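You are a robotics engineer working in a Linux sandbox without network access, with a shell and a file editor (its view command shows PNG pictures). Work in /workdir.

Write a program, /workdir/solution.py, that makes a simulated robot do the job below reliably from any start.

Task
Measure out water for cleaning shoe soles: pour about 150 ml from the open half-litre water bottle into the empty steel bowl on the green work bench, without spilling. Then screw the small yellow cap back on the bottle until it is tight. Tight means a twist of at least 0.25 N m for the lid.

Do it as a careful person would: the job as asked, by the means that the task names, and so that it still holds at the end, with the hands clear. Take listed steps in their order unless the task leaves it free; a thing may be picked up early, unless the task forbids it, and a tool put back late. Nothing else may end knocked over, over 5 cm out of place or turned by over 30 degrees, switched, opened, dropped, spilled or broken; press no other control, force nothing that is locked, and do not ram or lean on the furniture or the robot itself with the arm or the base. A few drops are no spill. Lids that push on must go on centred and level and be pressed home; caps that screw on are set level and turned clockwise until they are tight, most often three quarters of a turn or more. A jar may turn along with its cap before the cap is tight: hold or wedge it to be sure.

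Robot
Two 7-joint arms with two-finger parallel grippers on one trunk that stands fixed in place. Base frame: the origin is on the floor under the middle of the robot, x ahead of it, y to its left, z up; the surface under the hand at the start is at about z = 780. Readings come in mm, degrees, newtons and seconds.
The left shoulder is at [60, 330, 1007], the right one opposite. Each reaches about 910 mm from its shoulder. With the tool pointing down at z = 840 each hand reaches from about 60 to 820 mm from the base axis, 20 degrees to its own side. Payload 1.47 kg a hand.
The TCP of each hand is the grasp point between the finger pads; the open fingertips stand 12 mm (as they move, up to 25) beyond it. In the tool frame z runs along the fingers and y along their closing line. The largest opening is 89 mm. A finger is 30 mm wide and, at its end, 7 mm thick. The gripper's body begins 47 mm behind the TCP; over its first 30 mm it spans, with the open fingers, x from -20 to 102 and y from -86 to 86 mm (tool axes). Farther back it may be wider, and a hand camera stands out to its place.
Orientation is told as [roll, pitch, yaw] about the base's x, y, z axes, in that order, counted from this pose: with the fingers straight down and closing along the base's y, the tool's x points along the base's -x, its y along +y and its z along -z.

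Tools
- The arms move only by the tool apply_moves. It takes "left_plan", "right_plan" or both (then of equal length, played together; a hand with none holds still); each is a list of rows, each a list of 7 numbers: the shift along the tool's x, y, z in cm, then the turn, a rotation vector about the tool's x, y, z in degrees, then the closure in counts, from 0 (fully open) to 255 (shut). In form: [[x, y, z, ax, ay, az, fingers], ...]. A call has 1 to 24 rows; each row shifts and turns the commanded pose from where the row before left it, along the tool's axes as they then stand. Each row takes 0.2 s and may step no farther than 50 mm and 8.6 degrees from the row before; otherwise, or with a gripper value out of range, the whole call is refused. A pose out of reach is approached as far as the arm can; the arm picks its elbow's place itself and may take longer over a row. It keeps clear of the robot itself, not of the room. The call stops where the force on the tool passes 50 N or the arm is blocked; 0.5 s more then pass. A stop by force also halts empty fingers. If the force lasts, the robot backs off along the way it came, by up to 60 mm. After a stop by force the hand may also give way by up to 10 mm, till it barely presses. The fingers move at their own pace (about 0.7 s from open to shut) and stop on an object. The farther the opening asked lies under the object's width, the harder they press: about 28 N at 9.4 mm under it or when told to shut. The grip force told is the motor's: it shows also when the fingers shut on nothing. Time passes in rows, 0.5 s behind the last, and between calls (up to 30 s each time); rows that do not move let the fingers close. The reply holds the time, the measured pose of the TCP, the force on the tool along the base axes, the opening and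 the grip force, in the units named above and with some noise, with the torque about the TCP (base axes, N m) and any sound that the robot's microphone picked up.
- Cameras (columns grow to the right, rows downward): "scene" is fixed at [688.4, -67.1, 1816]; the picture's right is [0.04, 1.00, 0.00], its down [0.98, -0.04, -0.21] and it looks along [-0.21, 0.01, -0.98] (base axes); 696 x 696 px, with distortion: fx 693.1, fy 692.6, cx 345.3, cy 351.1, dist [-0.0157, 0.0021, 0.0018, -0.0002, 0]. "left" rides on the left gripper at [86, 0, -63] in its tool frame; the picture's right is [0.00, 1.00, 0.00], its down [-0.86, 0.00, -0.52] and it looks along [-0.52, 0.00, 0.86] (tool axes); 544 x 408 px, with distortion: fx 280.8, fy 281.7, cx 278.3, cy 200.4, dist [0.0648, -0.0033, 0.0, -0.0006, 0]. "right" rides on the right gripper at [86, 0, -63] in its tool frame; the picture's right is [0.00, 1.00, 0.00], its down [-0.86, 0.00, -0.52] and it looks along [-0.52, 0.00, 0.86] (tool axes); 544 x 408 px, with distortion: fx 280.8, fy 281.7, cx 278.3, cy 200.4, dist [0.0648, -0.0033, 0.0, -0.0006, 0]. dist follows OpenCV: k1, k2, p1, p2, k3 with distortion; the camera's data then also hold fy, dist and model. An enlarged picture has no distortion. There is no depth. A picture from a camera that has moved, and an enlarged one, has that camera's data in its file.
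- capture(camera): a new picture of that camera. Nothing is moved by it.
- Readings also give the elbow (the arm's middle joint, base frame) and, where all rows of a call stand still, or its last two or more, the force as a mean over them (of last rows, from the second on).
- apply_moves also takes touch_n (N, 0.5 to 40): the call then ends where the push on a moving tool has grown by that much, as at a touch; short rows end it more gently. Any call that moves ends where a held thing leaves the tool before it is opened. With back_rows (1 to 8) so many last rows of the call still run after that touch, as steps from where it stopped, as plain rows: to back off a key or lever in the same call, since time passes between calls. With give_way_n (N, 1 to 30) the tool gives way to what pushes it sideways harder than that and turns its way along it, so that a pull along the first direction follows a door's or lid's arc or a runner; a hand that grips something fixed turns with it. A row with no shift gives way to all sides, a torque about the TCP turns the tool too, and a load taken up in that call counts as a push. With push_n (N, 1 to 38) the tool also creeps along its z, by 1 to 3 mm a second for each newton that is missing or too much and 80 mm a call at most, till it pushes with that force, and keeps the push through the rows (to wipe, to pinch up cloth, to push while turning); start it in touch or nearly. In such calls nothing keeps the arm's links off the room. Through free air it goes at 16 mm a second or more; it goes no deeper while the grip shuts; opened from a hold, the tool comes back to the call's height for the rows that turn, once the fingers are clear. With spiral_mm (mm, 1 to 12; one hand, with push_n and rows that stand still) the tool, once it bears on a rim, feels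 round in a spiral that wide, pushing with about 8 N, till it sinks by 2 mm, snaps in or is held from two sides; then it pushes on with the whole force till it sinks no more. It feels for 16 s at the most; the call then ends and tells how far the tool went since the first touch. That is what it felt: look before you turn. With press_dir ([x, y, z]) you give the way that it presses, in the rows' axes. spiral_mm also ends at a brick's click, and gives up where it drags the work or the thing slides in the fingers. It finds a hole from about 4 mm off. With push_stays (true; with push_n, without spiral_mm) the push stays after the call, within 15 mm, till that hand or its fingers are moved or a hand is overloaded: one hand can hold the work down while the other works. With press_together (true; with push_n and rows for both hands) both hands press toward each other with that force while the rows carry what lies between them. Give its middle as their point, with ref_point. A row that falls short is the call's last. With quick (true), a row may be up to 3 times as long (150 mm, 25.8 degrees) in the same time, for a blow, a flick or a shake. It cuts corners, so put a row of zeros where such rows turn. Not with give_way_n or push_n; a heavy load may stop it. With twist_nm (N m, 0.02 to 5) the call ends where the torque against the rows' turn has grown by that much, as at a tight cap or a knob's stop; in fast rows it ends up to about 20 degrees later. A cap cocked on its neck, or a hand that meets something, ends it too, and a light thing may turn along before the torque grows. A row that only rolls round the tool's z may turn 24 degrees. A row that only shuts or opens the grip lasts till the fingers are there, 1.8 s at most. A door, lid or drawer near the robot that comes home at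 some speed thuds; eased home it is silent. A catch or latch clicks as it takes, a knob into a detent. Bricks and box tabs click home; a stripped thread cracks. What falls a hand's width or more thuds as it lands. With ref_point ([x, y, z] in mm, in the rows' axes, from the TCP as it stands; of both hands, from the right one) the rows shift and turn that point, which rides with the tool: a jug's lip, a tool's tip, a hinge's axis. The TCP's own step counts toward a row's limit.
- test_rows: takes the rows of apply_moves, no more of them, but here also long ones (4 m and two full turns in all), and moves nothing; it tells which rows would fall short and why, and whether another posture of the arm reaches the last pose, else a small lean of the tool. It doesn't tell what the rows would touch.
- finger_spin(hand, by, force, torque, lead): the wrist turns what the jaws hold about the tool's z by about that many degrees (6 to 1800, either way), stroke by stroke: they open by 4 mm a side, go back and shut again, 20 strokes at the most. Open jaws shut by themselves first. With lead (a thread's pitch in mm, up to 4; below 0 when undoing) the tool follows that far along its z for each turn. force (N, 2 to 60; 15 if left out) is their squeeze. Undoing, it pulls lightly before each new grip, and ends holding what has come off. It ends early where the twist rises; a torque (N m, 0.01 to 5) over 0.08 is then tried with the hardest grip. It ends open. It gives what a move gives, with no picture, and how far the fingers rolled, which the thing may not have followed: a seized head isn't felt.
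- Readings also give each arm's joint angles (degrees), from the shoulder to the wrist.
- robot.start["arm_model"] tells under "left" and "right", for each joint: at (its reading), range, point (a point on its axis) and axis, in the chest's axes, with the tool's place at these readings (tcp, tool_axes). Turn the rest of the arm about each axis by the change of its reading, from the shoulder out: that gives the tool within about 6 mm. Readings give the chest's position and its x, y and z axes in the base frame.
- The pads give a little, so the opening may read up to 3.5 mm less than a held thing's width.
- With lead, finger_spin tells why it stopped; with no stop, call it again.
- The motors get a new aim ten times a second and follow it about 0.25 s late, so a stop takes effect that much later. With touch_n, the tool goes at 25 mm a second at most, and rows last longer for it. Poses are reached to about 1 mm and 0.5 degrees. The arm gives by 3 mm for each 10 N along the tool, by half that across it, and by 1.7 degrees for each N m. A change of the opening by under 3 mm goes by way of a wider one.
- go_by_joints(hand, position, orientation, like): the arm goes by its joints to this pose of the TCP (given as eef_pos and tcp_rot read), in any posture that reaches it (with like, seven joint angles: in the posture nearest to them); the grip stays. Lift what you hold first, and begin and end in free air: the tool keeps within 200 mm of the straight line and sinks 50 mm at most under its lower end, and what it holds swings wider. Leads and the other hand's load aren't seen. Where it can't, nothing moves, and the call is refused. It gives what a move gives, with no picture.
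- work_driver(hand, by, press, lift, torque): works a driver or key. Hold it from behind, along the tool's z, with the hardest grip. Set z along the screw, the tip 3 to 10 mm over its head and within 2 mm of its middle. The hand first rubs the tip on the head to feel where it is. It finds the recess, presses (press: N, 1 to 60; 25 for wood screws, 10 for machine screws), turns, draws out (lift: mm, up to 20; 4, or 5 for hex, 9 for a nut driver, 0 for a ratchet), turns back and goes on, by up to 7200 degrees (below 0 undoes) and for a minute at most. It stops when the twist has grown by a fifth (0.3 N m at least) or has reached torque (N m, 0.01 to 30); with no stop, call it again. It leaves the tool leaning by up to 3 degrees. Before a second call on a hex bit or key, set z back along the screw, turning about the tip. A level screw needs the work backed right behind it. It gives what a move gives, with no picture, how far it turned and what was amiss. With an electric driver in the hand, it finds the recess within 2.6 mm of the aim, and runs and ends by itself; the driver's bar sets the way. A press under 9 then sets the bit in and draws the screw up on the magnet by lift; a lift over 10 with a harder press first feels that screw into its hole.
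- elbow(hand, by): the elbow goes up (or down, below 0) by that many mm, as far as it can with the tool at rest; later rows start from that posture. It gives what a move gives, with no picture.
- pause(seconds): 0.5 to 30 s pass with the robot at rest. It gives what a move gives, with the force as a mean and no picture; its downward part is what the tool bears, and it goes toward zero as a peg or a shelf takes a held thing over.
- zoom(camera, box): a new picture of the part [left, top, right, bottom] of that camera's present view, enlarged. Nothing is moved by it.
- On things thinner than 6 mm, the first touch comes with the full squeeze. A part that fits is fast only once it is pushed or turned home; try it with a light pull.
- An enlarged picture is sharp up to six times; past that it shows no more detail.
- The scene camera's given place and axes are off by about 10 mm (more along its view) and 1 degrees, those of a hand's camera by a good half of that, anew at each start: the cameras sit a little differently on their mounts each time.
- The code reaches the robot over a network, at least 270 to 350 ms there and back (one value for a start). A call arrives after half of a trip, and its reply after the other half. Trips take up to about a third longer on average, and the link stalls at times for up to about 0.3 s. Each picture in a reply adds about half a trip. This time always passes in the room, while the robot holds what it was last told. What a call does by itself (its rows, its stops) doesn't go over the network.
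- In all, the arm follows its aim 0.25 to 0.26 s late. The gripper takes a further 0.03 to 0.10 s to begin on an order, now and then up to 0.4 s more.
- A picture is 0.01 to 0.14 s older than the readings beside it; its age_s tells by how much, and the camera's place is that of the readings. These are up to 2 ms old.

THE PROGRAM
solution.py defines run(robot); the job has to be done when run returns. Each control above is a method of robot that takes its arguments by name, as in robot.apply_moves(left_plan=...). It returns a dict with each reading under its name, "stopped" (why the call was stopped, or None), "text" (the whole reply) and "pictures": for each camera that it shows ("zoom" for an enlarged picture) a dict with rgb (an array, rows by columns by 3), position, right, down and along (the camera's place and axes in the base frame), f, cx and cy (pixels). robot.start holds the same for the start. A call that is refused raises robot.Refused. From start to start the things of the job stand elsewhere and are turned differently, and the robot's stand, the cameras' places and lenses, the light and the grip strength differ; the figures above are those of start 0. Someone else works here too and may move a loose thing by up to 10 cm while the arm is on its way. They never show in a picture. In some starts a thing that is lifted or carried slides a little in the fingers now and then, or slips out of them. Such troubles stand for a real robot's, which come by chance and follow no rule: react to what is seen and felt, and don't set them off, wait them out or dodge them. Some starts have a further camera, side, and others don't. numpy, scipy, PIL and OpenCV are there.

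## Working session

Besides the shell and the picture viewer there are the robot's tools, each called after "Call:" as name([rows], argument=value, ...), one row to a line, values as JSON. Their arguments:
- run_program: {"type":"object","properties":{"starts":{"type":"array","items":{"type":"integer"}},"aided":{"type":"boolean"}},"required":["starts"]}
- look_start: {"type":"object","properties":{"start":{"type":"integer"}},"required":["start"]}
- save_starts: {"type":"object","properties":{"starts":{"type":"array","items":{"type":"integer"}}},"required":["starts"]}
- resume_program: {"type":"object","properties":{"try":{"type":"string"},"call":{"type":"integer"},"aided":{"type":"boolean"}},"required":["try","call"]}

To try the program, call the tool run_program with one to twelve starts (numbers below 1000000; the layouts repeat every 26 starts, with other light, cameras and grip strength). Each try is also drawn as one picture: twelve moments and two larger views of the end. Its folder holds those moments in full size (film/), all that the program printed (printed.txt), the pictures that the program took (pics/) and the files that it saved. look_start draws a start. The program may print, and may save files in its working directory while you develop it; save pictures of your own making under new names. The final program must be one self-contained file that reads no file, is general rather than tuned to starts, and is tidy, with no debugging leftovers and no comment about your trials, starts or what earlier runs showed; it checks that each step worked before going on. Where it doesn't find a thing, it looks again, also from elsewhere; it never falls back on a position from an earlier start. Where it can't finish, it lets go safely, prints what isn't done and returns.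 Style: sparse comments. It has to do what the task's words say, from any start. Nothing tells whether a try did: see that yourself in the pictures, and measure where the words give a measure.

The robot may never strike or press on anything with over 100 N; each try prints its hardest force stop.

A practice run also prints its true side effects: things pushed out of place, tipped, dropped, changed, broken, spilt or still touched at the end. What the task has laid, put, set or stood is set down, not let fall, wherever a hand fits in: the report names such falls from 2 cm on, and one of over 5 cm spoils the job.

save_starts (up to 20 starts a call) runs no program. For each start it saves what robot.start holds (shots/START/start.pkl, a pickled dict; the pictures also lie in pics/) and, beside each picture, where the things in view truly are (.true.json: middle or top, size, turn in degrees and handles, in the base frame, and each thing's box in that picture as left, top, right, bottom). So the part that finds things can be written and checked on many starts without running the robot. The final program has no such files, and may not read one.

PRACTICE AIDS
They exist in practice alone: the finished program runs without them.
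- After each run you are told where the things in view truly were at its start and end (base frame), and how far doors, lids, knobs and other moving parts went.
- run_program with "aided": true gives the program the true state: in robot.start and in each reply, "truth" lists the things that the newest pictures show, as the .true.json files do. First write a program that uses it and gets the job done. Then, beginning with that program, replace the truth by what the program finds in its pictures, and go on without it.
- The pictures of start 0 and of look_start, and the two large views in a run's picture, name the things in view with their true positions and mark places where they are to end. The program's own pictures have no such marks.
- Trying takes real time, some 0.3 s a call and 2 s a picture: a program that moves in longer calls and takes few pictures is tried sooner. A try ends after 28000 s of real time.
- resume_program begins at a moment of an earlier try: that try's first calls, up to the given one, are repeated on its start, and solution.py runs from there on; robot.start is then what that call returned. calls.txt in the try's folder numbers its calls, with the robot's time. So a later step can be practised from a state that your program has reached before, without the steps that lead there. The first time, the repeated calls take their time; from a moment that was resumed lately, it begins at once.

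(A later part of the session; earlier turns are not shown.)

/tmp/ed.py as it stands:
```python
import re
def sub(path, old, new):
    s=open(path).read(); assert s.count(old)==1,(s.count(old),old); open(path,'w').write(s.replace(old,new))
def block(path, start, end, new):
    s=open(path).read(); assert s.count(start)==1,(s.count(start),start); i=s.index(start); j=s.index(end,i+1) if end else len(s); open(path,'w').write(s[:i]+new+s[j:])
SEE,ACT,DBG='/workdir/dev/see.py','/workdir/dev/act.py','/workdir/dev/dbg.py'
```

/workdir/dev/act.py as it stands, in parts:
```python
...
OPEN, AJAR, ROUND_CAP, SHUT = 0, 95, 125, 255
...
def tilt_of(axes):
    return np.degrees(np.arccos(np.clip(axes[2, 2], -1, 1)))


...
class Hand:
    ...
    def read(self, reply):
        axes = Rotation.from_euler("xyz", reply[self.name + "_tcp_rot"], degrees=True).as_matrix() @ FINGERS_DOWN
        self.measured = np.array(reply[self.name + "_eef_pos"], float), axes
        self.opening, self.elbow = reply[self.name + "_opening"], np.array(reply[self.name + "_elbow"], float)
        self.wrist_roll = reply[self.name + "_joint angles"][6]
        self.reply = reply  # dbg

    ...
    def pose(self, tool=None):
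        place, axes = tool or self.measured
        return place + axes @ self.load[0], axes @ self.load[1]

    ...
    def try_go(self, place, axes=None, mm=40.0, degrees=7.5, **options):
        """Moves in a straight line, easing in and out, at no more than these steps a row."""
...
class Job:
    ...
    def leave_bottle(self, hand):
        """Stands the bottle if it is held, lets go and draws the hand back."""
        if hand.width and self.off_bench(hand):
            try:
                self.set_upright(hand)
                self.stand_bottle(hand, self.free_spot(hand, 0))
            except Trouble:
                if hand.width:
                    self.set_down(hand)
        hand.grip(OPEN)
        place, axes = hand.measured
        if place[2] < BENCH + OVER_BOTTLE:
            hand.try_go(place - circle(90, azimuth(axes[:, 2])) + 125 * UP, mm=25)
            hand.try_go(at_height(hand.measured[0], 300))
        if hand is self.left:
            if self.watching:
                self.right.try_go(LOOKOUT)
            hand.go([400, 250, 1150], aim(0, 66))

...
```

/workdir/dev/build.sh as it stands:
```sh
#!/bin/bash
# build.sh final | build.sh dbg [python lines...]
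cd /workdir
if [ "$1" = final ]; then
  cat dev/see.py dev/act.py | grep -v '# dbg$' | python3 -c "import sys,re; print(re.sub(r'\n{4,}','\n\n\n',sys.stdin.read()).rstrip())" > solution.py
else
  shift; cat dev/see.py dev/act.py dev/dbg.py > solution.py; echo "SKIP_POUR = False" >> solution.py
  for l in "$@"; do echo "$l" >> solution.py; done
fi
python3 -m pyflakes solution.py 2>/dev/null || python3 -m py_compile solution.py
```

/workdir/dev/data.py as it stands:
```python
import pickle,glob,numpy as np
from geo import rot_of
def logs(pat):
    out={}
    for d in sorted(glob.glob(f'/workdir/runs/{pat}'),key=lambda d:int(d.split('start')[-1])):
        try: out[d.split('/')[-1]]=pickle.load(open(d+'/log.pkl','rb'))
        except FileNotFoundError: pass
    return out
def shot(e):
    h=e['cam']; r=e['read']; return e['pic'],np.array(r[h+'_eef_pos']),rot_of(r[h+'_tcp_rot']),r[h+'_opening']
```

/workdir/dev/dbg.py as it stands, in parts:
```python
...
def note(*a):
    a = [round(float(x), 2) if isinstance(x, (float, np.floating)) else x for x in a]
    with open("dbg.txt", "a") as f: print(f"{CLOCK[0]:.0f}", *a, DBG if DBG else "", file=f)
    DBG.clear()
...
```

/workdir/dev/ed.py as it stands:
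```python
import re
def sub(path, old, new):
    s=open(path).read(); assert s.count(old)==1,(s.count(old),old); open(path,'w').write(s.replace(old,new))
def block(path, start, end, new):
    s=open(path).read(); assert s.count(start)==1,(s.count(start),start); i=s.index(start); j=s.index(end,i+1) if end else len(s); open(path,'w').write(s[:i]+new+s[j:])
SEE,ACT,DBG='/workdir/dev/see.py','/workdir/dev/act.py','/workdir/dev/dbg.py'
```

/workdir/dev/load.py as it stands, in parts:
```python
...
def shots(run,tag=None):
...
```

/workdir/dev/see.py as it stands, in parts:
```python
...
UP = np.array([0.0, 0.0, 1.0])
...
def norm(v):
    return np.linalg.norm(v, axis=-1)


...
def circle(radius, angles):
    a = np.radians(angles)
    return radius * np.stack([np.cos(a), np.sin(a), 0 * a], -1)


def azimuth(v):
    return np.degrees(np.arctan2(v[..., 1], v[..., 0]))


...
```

View /workdir/view/s.jpg

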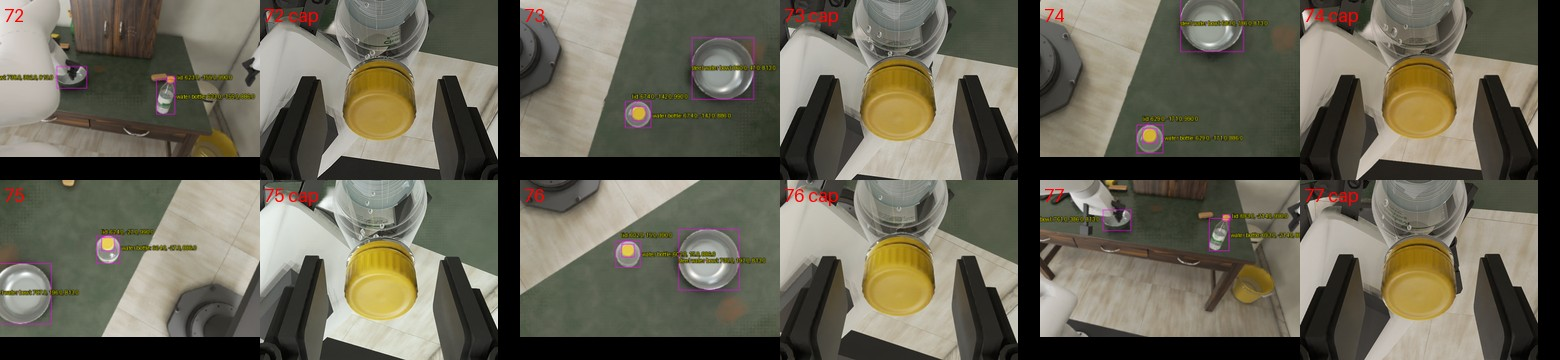

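```bash
cd /workdir && cat >> dev/dbg.py <<'E'
def DROP_TEST(which):
    """lets the bottle go at the start of these move_bottle calls (upright ones only)"""
    move, n = Job.move_bottle, [0]
    def m(self, hand, place, axes):
        if tilt_of(hand.pose()[1]) < 10 and tilt_of(axes) < 10:
            n[0] += 1
            if n[0] in which: note("DROP"); hand.closure = OPEN
        return move(self, hand, place, axes)
    Job.move_bottle = m
E
dev/build.sh dbg "SKIP_POUR = True" "MOVED_TEST((-65,-70))" "DROP_TEST((3,9))"
```

```text
(no output)
```

Call:
run_program(starts=[78,79,81,84], aided=true)

```text
start 78: the program ran to its end; ended at 291 s after 133 calls; force stops 0; side effects: none; picture: runs/028_start78/film.png
truly, at the start (base frame, mm): water bottle middle [715.0, -131.0, 886.0], turned 179.0 degrees; steel water bowl middle [362.0, 180.0, 813.0], turned 24.0 degrees; lid middle [420.0, -180.0, 786.0], turned -90.0 degrees
truly, at the end (base frame, mm): water bottle middle [491.0, 28.0, 886.0], turned -176.0 degrees; steel water bowl middle [359.0, 186.0, 813.0], turned 20.0 degrees; lid middle [491.0, 28.0, 990.0], turned 18.0 degrees; sole brush middle [646.0, -280.0, 797.0], turned -70.0 degrees; left small cupboard door middle [824.0, 259.0, 1002.0], turned to 0.0 degrees (shut 0.0, open 112.0)
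truly, parts that move: left small cupboard door turns from 0 (shut) to 112 (open) degrees: 0 at the start, 0 to 0 on the way, 0 at the end; right small cupboard door turns from 0 (shut) to 112 (open) degrees: 0 at the start, 0 to 0 on the way, 0 at the end; right bench drawer slides from 0 (shut) to 330 (open) mm: 0 at the start, 0 to 0 on the way, 0 at the end
Trying again: the left hand lost its hold.
The cap is screwed down tight.

start 79: the program ran to its end; ended at 357 s after 179 calls; force stops 0; side effects: none; picture: runs/028_start79/film.png
truly, at the start (base frame, mm): water bottle middle [747.0, -64.0, 886.0], turned -141.0 degrees; steel water bowl middle [882.0, 200.0, 813.0], turned -45.0 degrees
truly, at the end (base frame, mm): water bottle middle [623.0, -154.0, 886.0], turned -165.0 degrees; steel water bowl middle [882.0, 200.0, 813.0], turned -45.0 degrees; lid middle [623.0, -154.0, 990.0], turned 6.0 degrees
truly, parts that move: right bench drawer slides from 0 (shut) to 330 (open) mm: 0 at the start, 0 to 0 on the way, 0 at the end; right small cupboard door turns from 0 (shut) to 112 (open) degrees: 0 at the start, 0 to 0 on the way, 0 at the end; left small cupboard door turns from 0 (shut) to 112 (open) degrees: 0 at the start, 0 to 0 on the way, 0 at the end
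Trying again: the left hand lost its hold.
Trying again: the left hand lost its hold.
The cap is screwed down tight.

start 81: the program ran to its end; ended at 361 s after 173 calls; force stops 0; side effects: none; picture: runs/028_start81/film.png
truly, at the start (base frame, mm): water bottle middle [672.0, 14.0, 886.0], turned 158.0 degrees; steel water bowl middle [772.0, 251.0, 813.0], turned -71.0 degrees
truly, at the end (base frame, mm): water bottle middle [673.0, -164.0, 886.0], turned 166.0 degrees; steel water bowl middle [772.0, 251.0, 813.0], turned -71.0 degrees; lid middle [673.0, -164.0, 990.0], turned 3.0 degrees; sole brush middle [764.0, -280.0, 797.0], turned -70.0 degrees
truly, parts that move: right bench drawer slides from 0 (shut) to 330 (open) mm: 0 at the start, 0 to 0 on the way, 0 at the end; right small cupboard door turns from 0 (shut) to 112 (open) degrees: 0 at the start, 0 to 0 on the way, 0 at the end; left small cupboard door turns from 0 (shut) to 112 (open) degrees: 0 at the start, 0 to 0 on the way, 0 at the end; middle bench drawer slides from 0 (shut) to 330 (open) mm: 0 at the start, 0 to 0 on the way, 0 at the end
Trying again: the left hand lost its hold.
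Trying again: the left hand lost its hold.
The cap is screwed down tight.

start 84: the program ran to its end; ended at 291 s after 133 calls; force stops 0; side effects: none; picture: runs/028_start84/film.png
truly, at the start (base frame, mm): water bottle middle [626.0, -310.0, 886.0], turned -110.0 degrees; steel water bowl middle [643.0, 136.0, 813.0], turned 169.0 degrees
truly, at the end (base frame, mm): water bottle middle [579.0, 20.0, 886.0], turned -66.0 degrees; steel water bowl middle [643.0, 136.0, 813.0], turned 169.0 degrees; lid middle [579.0, 20.0, 990.0], turned 24.0 degrees
truly, parts that move: right bench drawer slides from 0 (shut) to 330 (open) mm: 0 at the start, 0 to 0 on the way, 0 at the end; right small cupboard door turns from 0 (shut) to 112 (open) degrees: 0 at the start, 0 to 0 on the way, 0 at the end
Trying again: the left hand lost its hold.
The cap is screwed down tight.
```

```bash
cd /workdir && python3 dev/sum.py '028*'; cat > dev/t_bowl.py <<'E'
import sys; sys.path.insert(0,'/workdir/dev')
from load import *
last={};tl={}
for e in shots(sys.argv[1]):
    r=e['run']
    for n in e['truth']:
        if n in('lid','water bottle'): continue
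        b=np.array(e['truth'][n]['centre'])
        if (r,n) in last and np.linalg.norm(b-last[r,n])>1.5: print(r,n,last[r,n],'->',b,'seen at',e['t'],e['tag'])
        last[r,n]=b
E
python3 dev/t_bowl.py '02[6-8]*'; python3 dev/t_bowl.py '01[67]*'; grep -v see_bottle runs/028_start78/dbg.txt | sed -E 's/\[7[0-9.]+, [789][0-9.]+\], //; s/\.0,/,/g' | cut -c1-100 | head -40
```

```text
78 L0 close_inNone@21 findbottle st(h110,x90) c13 bowlNone@66 findbowl st(h110,x90) c13 findbottle st(h110,x90) c13 c13 seat0.6 spiral7.1 spin255/0.4 spin2/0.4 gap0.95
79 L1 close_inNone@14 findbottle st(h110,x90) c13 bowlNone@53 findbowl st(h110,x90) c13 findbottle st(h110,x90) c13 slid3,-15,0@98 c13 c13 findbottle c13 seat-1.1 OFFr@300 spiral5.9 spin265/0.4 spin2/0.4 gap0.48
81 L3 close_inNone@15 findbottle st(h110,x90) c13 bowlNone@55 findbowl st(h110,x90) c13 findbottle st(h110,x90) c13 c13 c13 findbottle c13 seat-0.1 OFFr@302 spiral6.3 spin265/0.4 spin1/0.4 gap0.37
84 L6 close_inNone@18 findbottle st(h110,x90) c13 bowlNone@67 findbowl st(h110,x90) c13 findbottle st(h110,x90) c13 slid-2,-17,1@112 c13 seat0.3 spiral7.0 spin265/0.4 spin2/0.4 gap0.61
026_start65 steel water bowl [736. 297. 813.] -> [736. 299. 813.] seen at 160.6 see_bottle
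6 mount [ 4.4  0.  -3.1] [-0.4  0.5 -0.2] 0.82 
8 mount [ 1.9 -1.6 16.8] [ 0.6 -0.4  0.2] 0.81 
8 survey [-6.6 -1.3] [-0.4 -1.6] [-4.1 -0.5] [0.84, 0.83, 0.85, 0.83, 0.73, 1.0]
21 close_in 200 None [0.24]
35 search bottle [ 719.6 -127.9] [4.6 3.1] [0.83]
39 close_in 200 [-1.5 -1.3] [0.86]
42 close_in 110 [-0.9 -0.5] [0.88]
44 close_in 55 [-0.6 -0.4] [0.86]
47 close_in 2 [-0.5 -0.1] [0.79]
49 stance [382.5 -17.7 890. ] 79.76 -10.24 5.0 5.0 
49 carry [ 714.5 -131.1  877. ] [382.5 -17.7] 13.0 [0. 0.] 
66 bowl None [ 69.6 -66.6] [0.04]
66 search bowl [366.  186.5] [4.  6.5] [0.88]
66 stance [328.8  51.5 890. ] 84.87 -5.13 5.0 5.0 
66 carry [548.  -76.2 890.7] [328.8  51.5] 13.0 [0. 0.] 
78 bowl [2.9 7.1] [4.  6.5] [1.0]
78 DROP 
95 search bottle [439.2  -9. ] [-0.8  6. ] [0.81]
99 close_in 200 [-1.7 -1.1] [0.79]
102 close_in 110 [-1.2 -0.9] [0.88]
104 close_in 55 [-1.2 -0.5] [0.83]
107 close_in 2 [-1.  -0.2] [0.73]
109 stance [328.8  51.5 890. ] 84.87 -5.13 5.0 5.0 
109 carry [439.  -15.2 877. ] [328.8  51.5] 13.0 [0. 0.] 
123 bowl [3.1 7.4] [4.  6.5] [0.88]
127 bowl [3.2 7.5] [4.  6.5] [0.82]
135 bowl [3.2 7.6] [4.  6.5] [0.86]
151 carry [329.5  51.3 888.8] [490.  28.] 13.0 [ 60. -20.] [1.0]
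169 set_down -0.25 [-1.5  0.4] 
172 close_in 4 [-0.9  0.1] [0.69]
184 cap 110 35.51 0 [2.  1.8] False ([420, -180, 786.0], -90, 0) [1.0]
205 cap 110 21.91 0 [2.2 1. ] False ([420, -180, 786.0], -90, 0) [1, 0.98]
207 cap 35 21.91 0 [1.3 0.4] False ([420, -180, 786.0], -90, 0) [0.95]
210 cap 0 21.91 0 [1.2 0.5] False ([420, -180, 786.0], -90, 0) [0.98]
222 see_cap True [-0.9  0.3 -0.2  0. ] [ 0.9  0.4 -1.1] [0.91]
222 neck [1.  0.4] [0. 0.] [0.98]
224 see_cap True [-1.2  0.4 -0.5  0. ] [-0.3 -0.1 -0.5] [0.86]
224 neck [0.7 0.3] [-1.9 -0.3] [0.91]
229 seat True 0.59 ([493, 27, 1000.0], [993, 1006.0], -72, 0) 
235 off right [-2.1  1.8 -6.5] {'stopped': 'stopped in row 2 (right hand): it sank and bears again, 
```

```bash
cd /workdir && for r in runs/02[6-8]_start*; do [ -f $r/dbg.txt ] || continue; python3 - $r <<'E'
import sys,re
L=open(sys.argv[1]+'/dbg.txt').read().splitlines()
f=lambda l:[float(x) for x in re.findall(r'-?\d+\.?\d*',l)]
i=[k for k,l in enumerate(L) if ' seat ' in l][0]
c,n,s=f(L[i-2]),f(L[i-1]),f(L[i])
sp=[l for l in L[i:] if ' spin ' in l][0]; b=f(sp)
print(sys.argv[1][-11:],'cap err',c[5:8],'neck err',n[1:3],'depth',s[1],'cap',s[2:4],'final',b[3:5])
E
done; awk '$1>=222 && $1<=236' runs/028_start78/trace.txt | sed 's/L .*R /R /' | cut -c1-100;  awk '$1>=288 && $1<=303' runs/028_start81/trace.txt | sed 's/L .*R /R /' | cut -c1-100
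```

```text
026_start64 cap err [0.1, -0.2, -0.2] neck err [0.7, -0.5] depth 6.69 cap [510.0, 80.0] final [510.0, 80.0]
026_start65 cap err [0.1, -0.6, -0.9] neck err [0.6, -0.6] depth 7.28 cap [624.0, -18.0] final [624.0, -18.0]
026_start66 cap err [0.0, 0.1, 0.7] neck err [-0.7, 0.8] depth 2.82 cap [697.0, -216.0] final [698.0, -218.0]
026_start67 cap err [-0.5, 0.5, -0.6] neck err [0.2, 0.4] depth 7.29 cap [672.0, -146.0] final [671.0, -145.0]
026_start68 cap err [0.5, -0.6, 0.6] neck err [0.4, -0.6] depth -1.55 cap [696.0, -213.0] final [696.0, -212.0]
026_start69 cap err [-0.3, 0.4, -0.6] neck err [-0.0, -0.6] depth 7.08 cap [672.0, -171.0] final [672.0, -171.0]
026_start70 cap err [0.9, 0.6, -0.5] neck err [-0.8, 0.5] depth 6.72 cap [697.0, -214.0] final [697.0, -214.0]
026_start71 cap err [0.6, 0.4, -0.2] neck err [0.8, -0.8] depth 0.3 cap [495.0, 61.0] final [491.0, 62.0]
028_start78 cap err [-0.3, -0.1, -0.5] neck err [0.7, 0.3] depth 0.59 cap [493.0, 27.0] final [491.0, 28.0]
028_start79 cap err [0.9, 1.1, 0.3] neck err [0.3, 0.2] depth -1.07 cap [622.0, -155.0] final [623.0, -155.0]
028_start81 cap err [-0.8, -0.8, -0.3] neck err [-0.8, -0.7] depth -0.11 cap [672.0, -165.0] final [674.0, -163.0]
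028_start84 cap err [-0.2, -1.0, -0.3] neck err [0.1, -1.1] depth 0.33 cap [580.0, 18.0] final [579.0, 20.0]
222 apply r R [ 484   24 1045] [ 0.6  0.1 -0.1] 31.6 
222      [('bottle', [492.0, 28.0, 886.0], 0), ('lid', [482.0, 22.0, 1024.0], 0)]
224 apply r R [ 494   31 1027] [-0.1 -0.2  0.3] 31.6 
224      [('bottle', [492.0, 28.0, 886.0], 0), ('lid', [493.0, 29.0, 1005.0], 0)]
226 apply r R [ 494   29 1024] [ 0.2  0.6 -0.1] 31.6 
229 apply r R [ 495   28 1021] [-0.3 -0.2  0.6] 31.6 
235 apply r R [ 493   30 1014] [ 0.2  0.1 -0.4] 31.6 
236 apply r R [ 493   30 1014] [-0.1  0.4  0.5] 45.5 
302 apply r R [ 672 -165 1015] [1.7 2.4 6.1] 31.1 
```

```bash
cd /workdir && python3 - <<'E'
import sys; sys.path.insert(0,'dev')
from ed import *
sub(ACT,'''            hand.try_go(place - circle(90, azimuth(axes[:, 2])) + 125 * UP, mm=25)
''','''            for back, up in ((14, 50), (90, 125)):
                hand.try_go(place - circle(back, azimuth(axes[:, 2])) + up * UP, mm=25)
''')
import glob,re,numpy as np
B=[];C=[]
for f in glob.glob('runs/0[12]*/trace.txt'):
    o=np.array([[float(x) for x in re.findall(r'\] ([\d.]+)',l)[:2]] for l in open(f) if ' L ' in l])
    b=o[(o[:,0]>45)&(o[:,0]<70),0]; c=o[(o[:,1]>25)&(o[:,1]<36),1]
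    if len(b): B.append([b.min(),b.max()])
    if len(c): C.append([c.min(),c.max()])
print(len(B),np.sort(np.array(B)[:,0])[[0,1,2,-3,-2,-1]],np.max(B),np.sort(np.array(C)[:,0])[[0,1,2,-1]],np.max(C))
E
cat dev/t_moves.py | head -20; python3 dev/t_moves.py '02[68]*' | head; dev/build.sh dbg "SKIP_POUR = True"
```

```text
50 [58.5 58.5 58.5 60.5 60.7 60.8] 64.5 [30.6 30.7 30.7 31.7] 32.9
import sys; sys.path.insert(0,'/workdir/dev')
from load import *
def raw(d):
    out=[]
    with open(d+'/shots.pkl','rb') as f:
        while True:
            try: e=pickle.load(f); e.pop('pic'); out.append(e)
            except EOFError: return out
for d in sorted(glob.glob('/workdir/runs/'+sys.argv[1])):
    if not os.path.exists(d+'/shots.pkl'): continue
    S=raw(d); last={}; held=set(); msg=[]
    for e in S:
        if e['tag']=='see_bottle': held.add('water bottle')
        if e['tag']=='see_cap': held.add('lid')
        for n,t in e['truth'].items():
            c=np.array(t['centre'],float)
            if n in last and n not in held and norm(c-last[n])>4: msg.append(f"{n} moved {c-last[n]} by {e['t']:.0f}s ({e['tag']})")
            last[n]=c
    print(d.split('/')[-1],msg)
026_start64 []
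026_start65 []
026_start66 ['lid moved [-120.  -40.  298.] by 227s (see_bottle)']
026_start67 ['lid moved [-93.  23. 299.] by 193s (see_bottle)']
026_start68 ['lid moved [-120.  -38.  296.] by 223s (see_bottle)']
026_start69 ['lid moved [-93. -49. 302.] by 227s (see_bottle)']
026_start70 ['lid moved [-121.  -90.  299.] by 284s (see_bottle)']
026_start71 []
028_start78 []
028_start79 ['lid moved [-96. -35. 298.] by 203s (see_bottle)', 'lid moved [  1. -67. 206.] by 228s (watch)', 'lid moved [  -2.   66. -199.] by 250s (see_bottle)']
```

Call:
run_program(starts=[1040,2003,31416,50021,77777,123456,250004,400009,654321,999983], aided=true)

```text
start 1040: the program ran to its end; ended at 194 s after 80 calls; force stops 0; side effects: none; picture: runs/029_start1040/film.png
truly, at the start (base frame, mm): water bottle middle [715.0, -131.0, 886.0], turned 179.0 degrees; steel water bowl middle [362.0, 180.0, 813.0], turned 24.0 degrees
truly, at the end (base frame, mm): water bottle middle [494.0, 21.0, 886.0], turned 174.0 degrees; steel water bowl middle [362.0, 180.0, 813.0], turned 24.0 degrees; lid middle [494.0, 21.0, 990.0], turned 12.0 degrees; sole brush middle [646.0, -280.0, 797.0], turned -70.0 degrees; left small cupboard door middle [824.0, 259.0, 1002.0], turned to 0.0 degrees (shut 0.0, open 112.0)
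truly, parts that move: right small cupboard door turns from 0 (shut) to 112 (open) degrees: 0 at the start, 0 to 0 on the way, 0 at the end; left small cupboard door turns from 0 (shut) to 112 (open) degrees: 0 at the start, 0 to 0 on the way, 0 at the end; right bench drawer slides from 0 (shut) to 330 (open) mm: 0 at the start, 0 to 0 on the way, 0 at the end
The cap is screwed down tight.

start 2003: the program ran to its end; ended at 228 s after 96 calls; force stops 0; side effects: none; picture: runs/029_start2003/film.png
truly, at the start (base frame, mm): water bottle middle [747.0, -64.0, 886.0], turned -141.0 degrees; steel water bowl middle [882.0, 200.0, 813.0], turned -45.0 degrees
truly, at the end (base frame, mm): water bottle middle [622.0, -165.0, 886.0], turned -152.0 degrees; steel water bowl middle [882.0, 200.0, 813.0], turned -45.0 degrees; lid middle [622.0, -165.0, 990.0], turned -2.0 degrees
truly, parts that move: right bench drawer slides from 0 (shut) to 330 (open) mm: 0 at the start, 0 to 0 on the way, 0 at the end; right small cupboard door turns from 0 (shut) to 112 (open) degrees: 0 at the start, 0 to 0 on the way, 0 at the end; left small cupboard door turns from 0 (shut) to 112 (open) degrees: 0 at the start, 0 to 0 on the way, 0 at the end
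The cap is screwed down tight.

start 31416: the program ran to its end; ended at 243 s after 108 calls; force stops 0; side effects: none; picture: runs/029_start31416/film.png
truly, at the start (base frame, mm): water bottle middle [701.0, -60.0, 886.0], turned -79.0 degrees; steel water bowl middle [707.0, 271.0, 813.0], turned 56.0 degrees
truly, at the end (base frame, mm): water bottle middle [673.0, -145.0, 886.0], turned -73.0 degrees; steel water bowl middle [707.0, 271.0, 813.0], turned 56.0 degrees; lid middle [673.0, -145.0, 990.0], turned 4.0 degrees
truly, parts that move: right bench drawer slides from 0 (shut) to 330 (open) mm: 0 at the start, 0 to 0 on the way, 0 at the end; right small cupboard door turns from 0 (shut) to 112 (open) degrees: 0 at the start, 0 to 0 on the way, 0 at the end; middle bench drawer slides from 0 (shut) to 330 (open) mm: 0 at the start, 0 to 0 on the way, 0 at the end; left small cupboard door turns from 0 (shut) to 112 (open) degrees: 0 at the start, 0 to 0 on the way, 0 at the end
The cap is screwed down tight.

start 50021: the program ran to its end; ended at 185 s after 82 calls; force stops 0; side effects: none; picture: runs/029_start50021/film.png
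truly, at the start (base frame, mm): water bottle middle [561.0, 10.0, 886.0], turned 27.0 degrees; steel water bowl middle [787.0, 196.0, 813.0], turned -57.0 degrees
truly, at the end (base frame, mm): water bottle middle [618.0, -23.0, 886.0], turned 22.0 degrees; steel water bowl middle [787.0, 196.0, 813.0], turned -57.0 degrees; lid middle [618.0, -23.0, 990.0], turned 15.0 degrees
truly, parts that move: right bench drawer slides from 0 (shut) to 330 (open) mm: 0 at the start, 0 to 0 on the way, 0 at the end; middle bench drawer slides from 0 (shut) to 330 (open) mm: 0 at the start, 0 to 0 on the way, 0 at the end; right small cupboard door turns from 0 (shut) to 112 (open) degrees: 0 at the start, 0 to 0 on the way, 0 at the end; left small cupboard door turns from 0 (shut) to 112 (open) degrees: 0 at the start, 0 to 0 on the way, 0 at the end
The cap is screwed down tight.

start 77777: the program ran to its end; ended at 327 s after 175 calls; force stops 0; side effects: none; picture: runs/029_start77777/film.png
truly, at the start (base frame, mm): water bottle middle [809.0, -50.0, 886.0], turned -109.0 degrees; steel water bowl middle [726.0, 232.0, 813.0], turned 120.0 degrees
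truly, at the end (base frame, mm): water bottle middle [693.0, -212.0, 886.0], turned -136.0 degrees; steel water bowl middle [726.0, 232.0, 813.0], turned 120.0 degrees; lid middle [693.0, -212.0, 990.0], turned 3.0 degrees
truly, parts that move: right bench drawer slides from 0 (shut) to 330 (open) mm: 0 at the start, 0 to 0 on the way, 0 at the end; right small cupboard door turns from 0 (shut) to 112 (open) degrees: 0 at the start, 0 to 0 on the way, 0 at the end; middle bench drawer slides from 0 (shut) to 330 (open) mm: 0 at the start, 0 to 0 on the way, 0 at the end
The cap is screwed down tight.

start 123456: the program ran to its end; ended at 372 s after 180 calls; force stops 0; side effects: none; picture: runs/029_start123456/film.png
truly, at the start (base frame, mm): water bottle middle [701.0, -60.0, 886.0], turned -79.0 degrees; steel water bowl middle [707.0, 271.0, 813.0], turned 56.0 degrees
truly, at the end (base frame, mm): water bottle middle [672.0, -146.0, 886.0], turned -77.0 degrees; steel water bowl middle [707.0, 271.0, 813.0], turned 56.0 degrees; lid middle [672.0, -146.0, 990.0], turned 21.0 degrees
truly, parts that move: right bench drawer slides from 0 (shut) to 330 (open) mm: 0 at the start, 0 to 0 on the way, 0 at the end; right small cupboard door turns from 0 (shut) to 112 (open) degrees: 0 at the start, 0 to 0 on the way, 0 at the end; middle bench drawer slides from 0 (shut) to 330 (open) mm: 0 at the start, 0 to 0 on the way, 0 at the end; left small cupboard door turns from 0 (shut) to 112 (open) degrees: 0 at the start, 0 to 0 on the way, 0 at the end
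Trying again: the right hand lost its hold.
The cap is screwed down tight.

start 250004: the program ran to its end; ended at 235 s after 109 calls; force stops 0; side effects: none; picture: runs/029_start250004/film.png
truly, at the start (base frame, mm): water bottle middle [693.0, -99.0, 886.0], turned -108.0 degrees; steel water bowl middle [706.0, 151.0, 813.0], turned 2.0 degrees
truly, at the end (base frame, mm): water bottle middle [697.0, -213.0, 886.0], turned -106.0 degrees; steel water bowl middle [706.0, 151.0, 813.0], turned 2.0 degrees; lid middle [697.0, -213.0, 990.0], turned 5.0 degrees
truly, parts that move: right bench drawer slides from 0 (shut) to 330 (open) mm: 0 at the start, 0 to 0 on the way, 0 at the end; right small cupboard door turns from 0 (shut) to 112 (open) degrees: 0 at the start, 0 to 0 on the way, 0 at the end; left small cupboard door turns from 0 (shut) to 112 (open) degrees: 0 at the start, 0 to 0 on the way, 0 at the end
The cap is screwed down tight.

start 400009: the program ran to its end; ended at 227 s after 105 calls; force stops 0; side effects: none; picture: runs/029_start400009/film.png
truly, at the start (base frame, mm): water bottle middle [763.0, 74.0, 886.0], turned -101.0 degrees; steel water bowl middle [761.0, 386.0, 813.0], turned -89.0 degrees
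truly, at the end (base frame, mm): water bottle middle [692.0, -212.0, 886.0], turned -135.0 degrees; steel water bowl middle [761.0, 386.0, 813.0], turned -89.0 degrees; lid middle [692.0, -212.0, 990.0], turned -8.0 degrees
truly, parts that move: right bench drawer slides from 0 (shut) to 330 (open) mm: 0 at the start, 0 to 0 on the way, 0 at the end; middle bench drawer slides from 0 (shut) to 330 (open) mm: 0 at the start, 0 to 0 on the way, 0 at the end; right small cupboard door turns from 0 (shut) to 112 (open) degrees: 0 at the start, 0 to 0 on the way, 0 at the end
The cap is screwed down tight.

start 654321: the program ran to its end; ended at 195 s after 82 calls; force stops 0; side effects: none; picture: runs/029_start654321/film.png
truly, at the start (base frame, mm): water bottle middle [901.0, 124.0, 886.0], turned -45.0 degrees; steel water bowl middle [790.0, 297.0, 813.0], turned 99.0 degrees
truly, at the end (base frame, mm): water bottle middle [620.0, -17.0, 886.0], turned -67.0 degrees; steel water bowl middle [790.0, 297.0, 813.0], turned 99.0 degrees; lid middle [620.0, -17.0, 990.0], turned 16.0 degrees
truly, parts that move: left small cupboard door turns from 0 (shut) to 112 (open) degrees: 0 at the start, 0 to 0 on the way, 0 at the end; middle bench drawer slides from 0 (shut) to 330 (open) mm: 0 at the start, 0 to 0 on the way, 0 at the end; right bench drawer slides from 0 (shut) to 330 (open) mm: 0 at the start, 0 to 0 on the way, 0 at the end; right small cupboard door turns from 0 (shut) to 112 (open) degrees: 0 at the start, 0 to 0 on the way, 0 at the end
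The cap is screwed down tight.

start 999983: the program ran to its end; ended at 193 s after 84 calls; force stops 0; side effects: none; picture: runs/029_start999983/film.png
truly, at the start (base frame, mm): water bottle middle [561.0, 10.0, 886.0], turned 27.0 degrees; steel water bowl middle [787.0, 196.0, 813.0], turned -57.0 degrees
truly, at the end (base frame, mm): water bottle middle [621.0, -20.0, 886.0], turned 22.0 degrees; steel water bowl middle [787.0, 196.0, 813.0], turned -57.0 degrees; lid middle [621.0, -20.0, 990.0], turned 16.0 degrees
truly, parts that move: right bench drawer slides from 0 (shut) to 330 (open) mm: 0 at the start, 0 to 0 on the way, 0 at the end; middle bench drawer slides from 0 (shut) to 330 (open) mm: 0 at the start, 0 to 0 on the way, 0 at the end; right small cupboard door turns from 0 (shut) to 112 (open) degrees: 0 at the start, 0 to 0 on the way, 0 at the end; left small cupboard door turns from 0 (shut) to 112 (open) degrees: 0 at the start, 0 to 0 on the way, 0 at the end
The cap is screwed down tight.
```

```bash
cd /workdir && ls && ls dev && python3 dev/sum.py '029*' && python3 dev/t_moves.py '029*'
```

```text
__pycache__
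dev
pics
runs
shots
solution.py
start0
view
__pycache__
act.py
act_v1.py
act_v2.py
act_v3.py
ba.py
base.py
build.sh
data.py
dbg.py
ed.py
ends.py
geo.py
kin.py
layouts.py
load.py
see.py
see_v1.py
see_v2.py
see_v3.py
sheet.py
solution_027.py
sum.py
t_bowl.py
t_cap.py
t_captilt.py
t_find.py
t_held.py
t_incap.py
t_label.py
t_moves.py
t_up.py
t_watch.py
vis.py
1040 L0 st(h110,x90) c13 c13 seat7.2 spin256/0.4 spin2/0.4 gap0.84
2003 L1 cal0.79 st(h110,x90) c13 c13 c13 seat7.0 spin265/0.4 spin1/0.4 gap0.76
31416 L8 st(h110,x90) c13 slid-3,-14,0@28 slid-5,-28,0@32 loose loose c13 c13 seat6.6 spin265/0.4 spin2/0.4 gap0.5
50021 L23 st(h110,x90) c13 c13 seat6.7 spin265/0.4 spin1/0.4 gap0.37
77777 L11 st(h110,x90) c13 slid-0,-15,2@37 c13 st(h110,x90) c13 slid0,-14,0@86 slid2,-31,0@97 loose loose loose c13 slid-1,-16,0@120 st(h110,x90) c13 c13 c13 seat-0.7 spiral5.6 spin265/0.4 spin1/0.4 gap0.56
123456 L8 st(h110,x90) c13 slid-3,-14,0@34 c13 OFFr@124 capNone@172 capNone@175 OFFr@187 OFFr@208 OFFr@209 flip findbottle c13 seat6.7 spin266/0.4 spin2/0.4 gap0.49 {'heard': 'thud'}@124
250004 L14 cal0.75 st(h110,x90) c13 c13 c13 seat7.3 spin266/0.4 spin2/0.4 gap1.05 OFFr@221
400009 L25 st(h110,x90) c13 c13 c13 seat6.0 spin265/0.4 spin2/0.4 gap0.38
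654321 L5 st(h110,x90) c13 c13 seat6.6 spin265/0.4 spin2/0.4 gap0.52
999983 L23 st(h110,x90) c13 slid-4,-12,0@33 c13 seat6.9 spin265/0.4 spin1/0.4 gap0.55
029_start1040 []
029_start123456 ['lid moved [-63.   0.   0.] by 129s (watch)', 'lid moved [ 0.  2. 10.] by 193s (flip_cap)', 'lid moved [  3.   0. -10.] by 215s (flip_cap)', 'lid moved [-34.  22. 300.] by 272s (see_bottle)']
029_start2003 ['lid moved [-93. -47. 298.] by 129s (see_bottle)']
029_start250004 ['lid moved [-120.  -41.  298.] by 136s (see_bottle)']
029_start31416 ['lid moved [-92.  23. 299.] by 141s (see_bottle)']
029_start400009 ['lid moved [-121.  -40.  299.] by 122s (see_bottle)']
029_start50021 []
029_start654321 []
029_start77777 ['lid moved [-120.    9.  299.] by 223s (see_bottle)']
029_start999983 []
```

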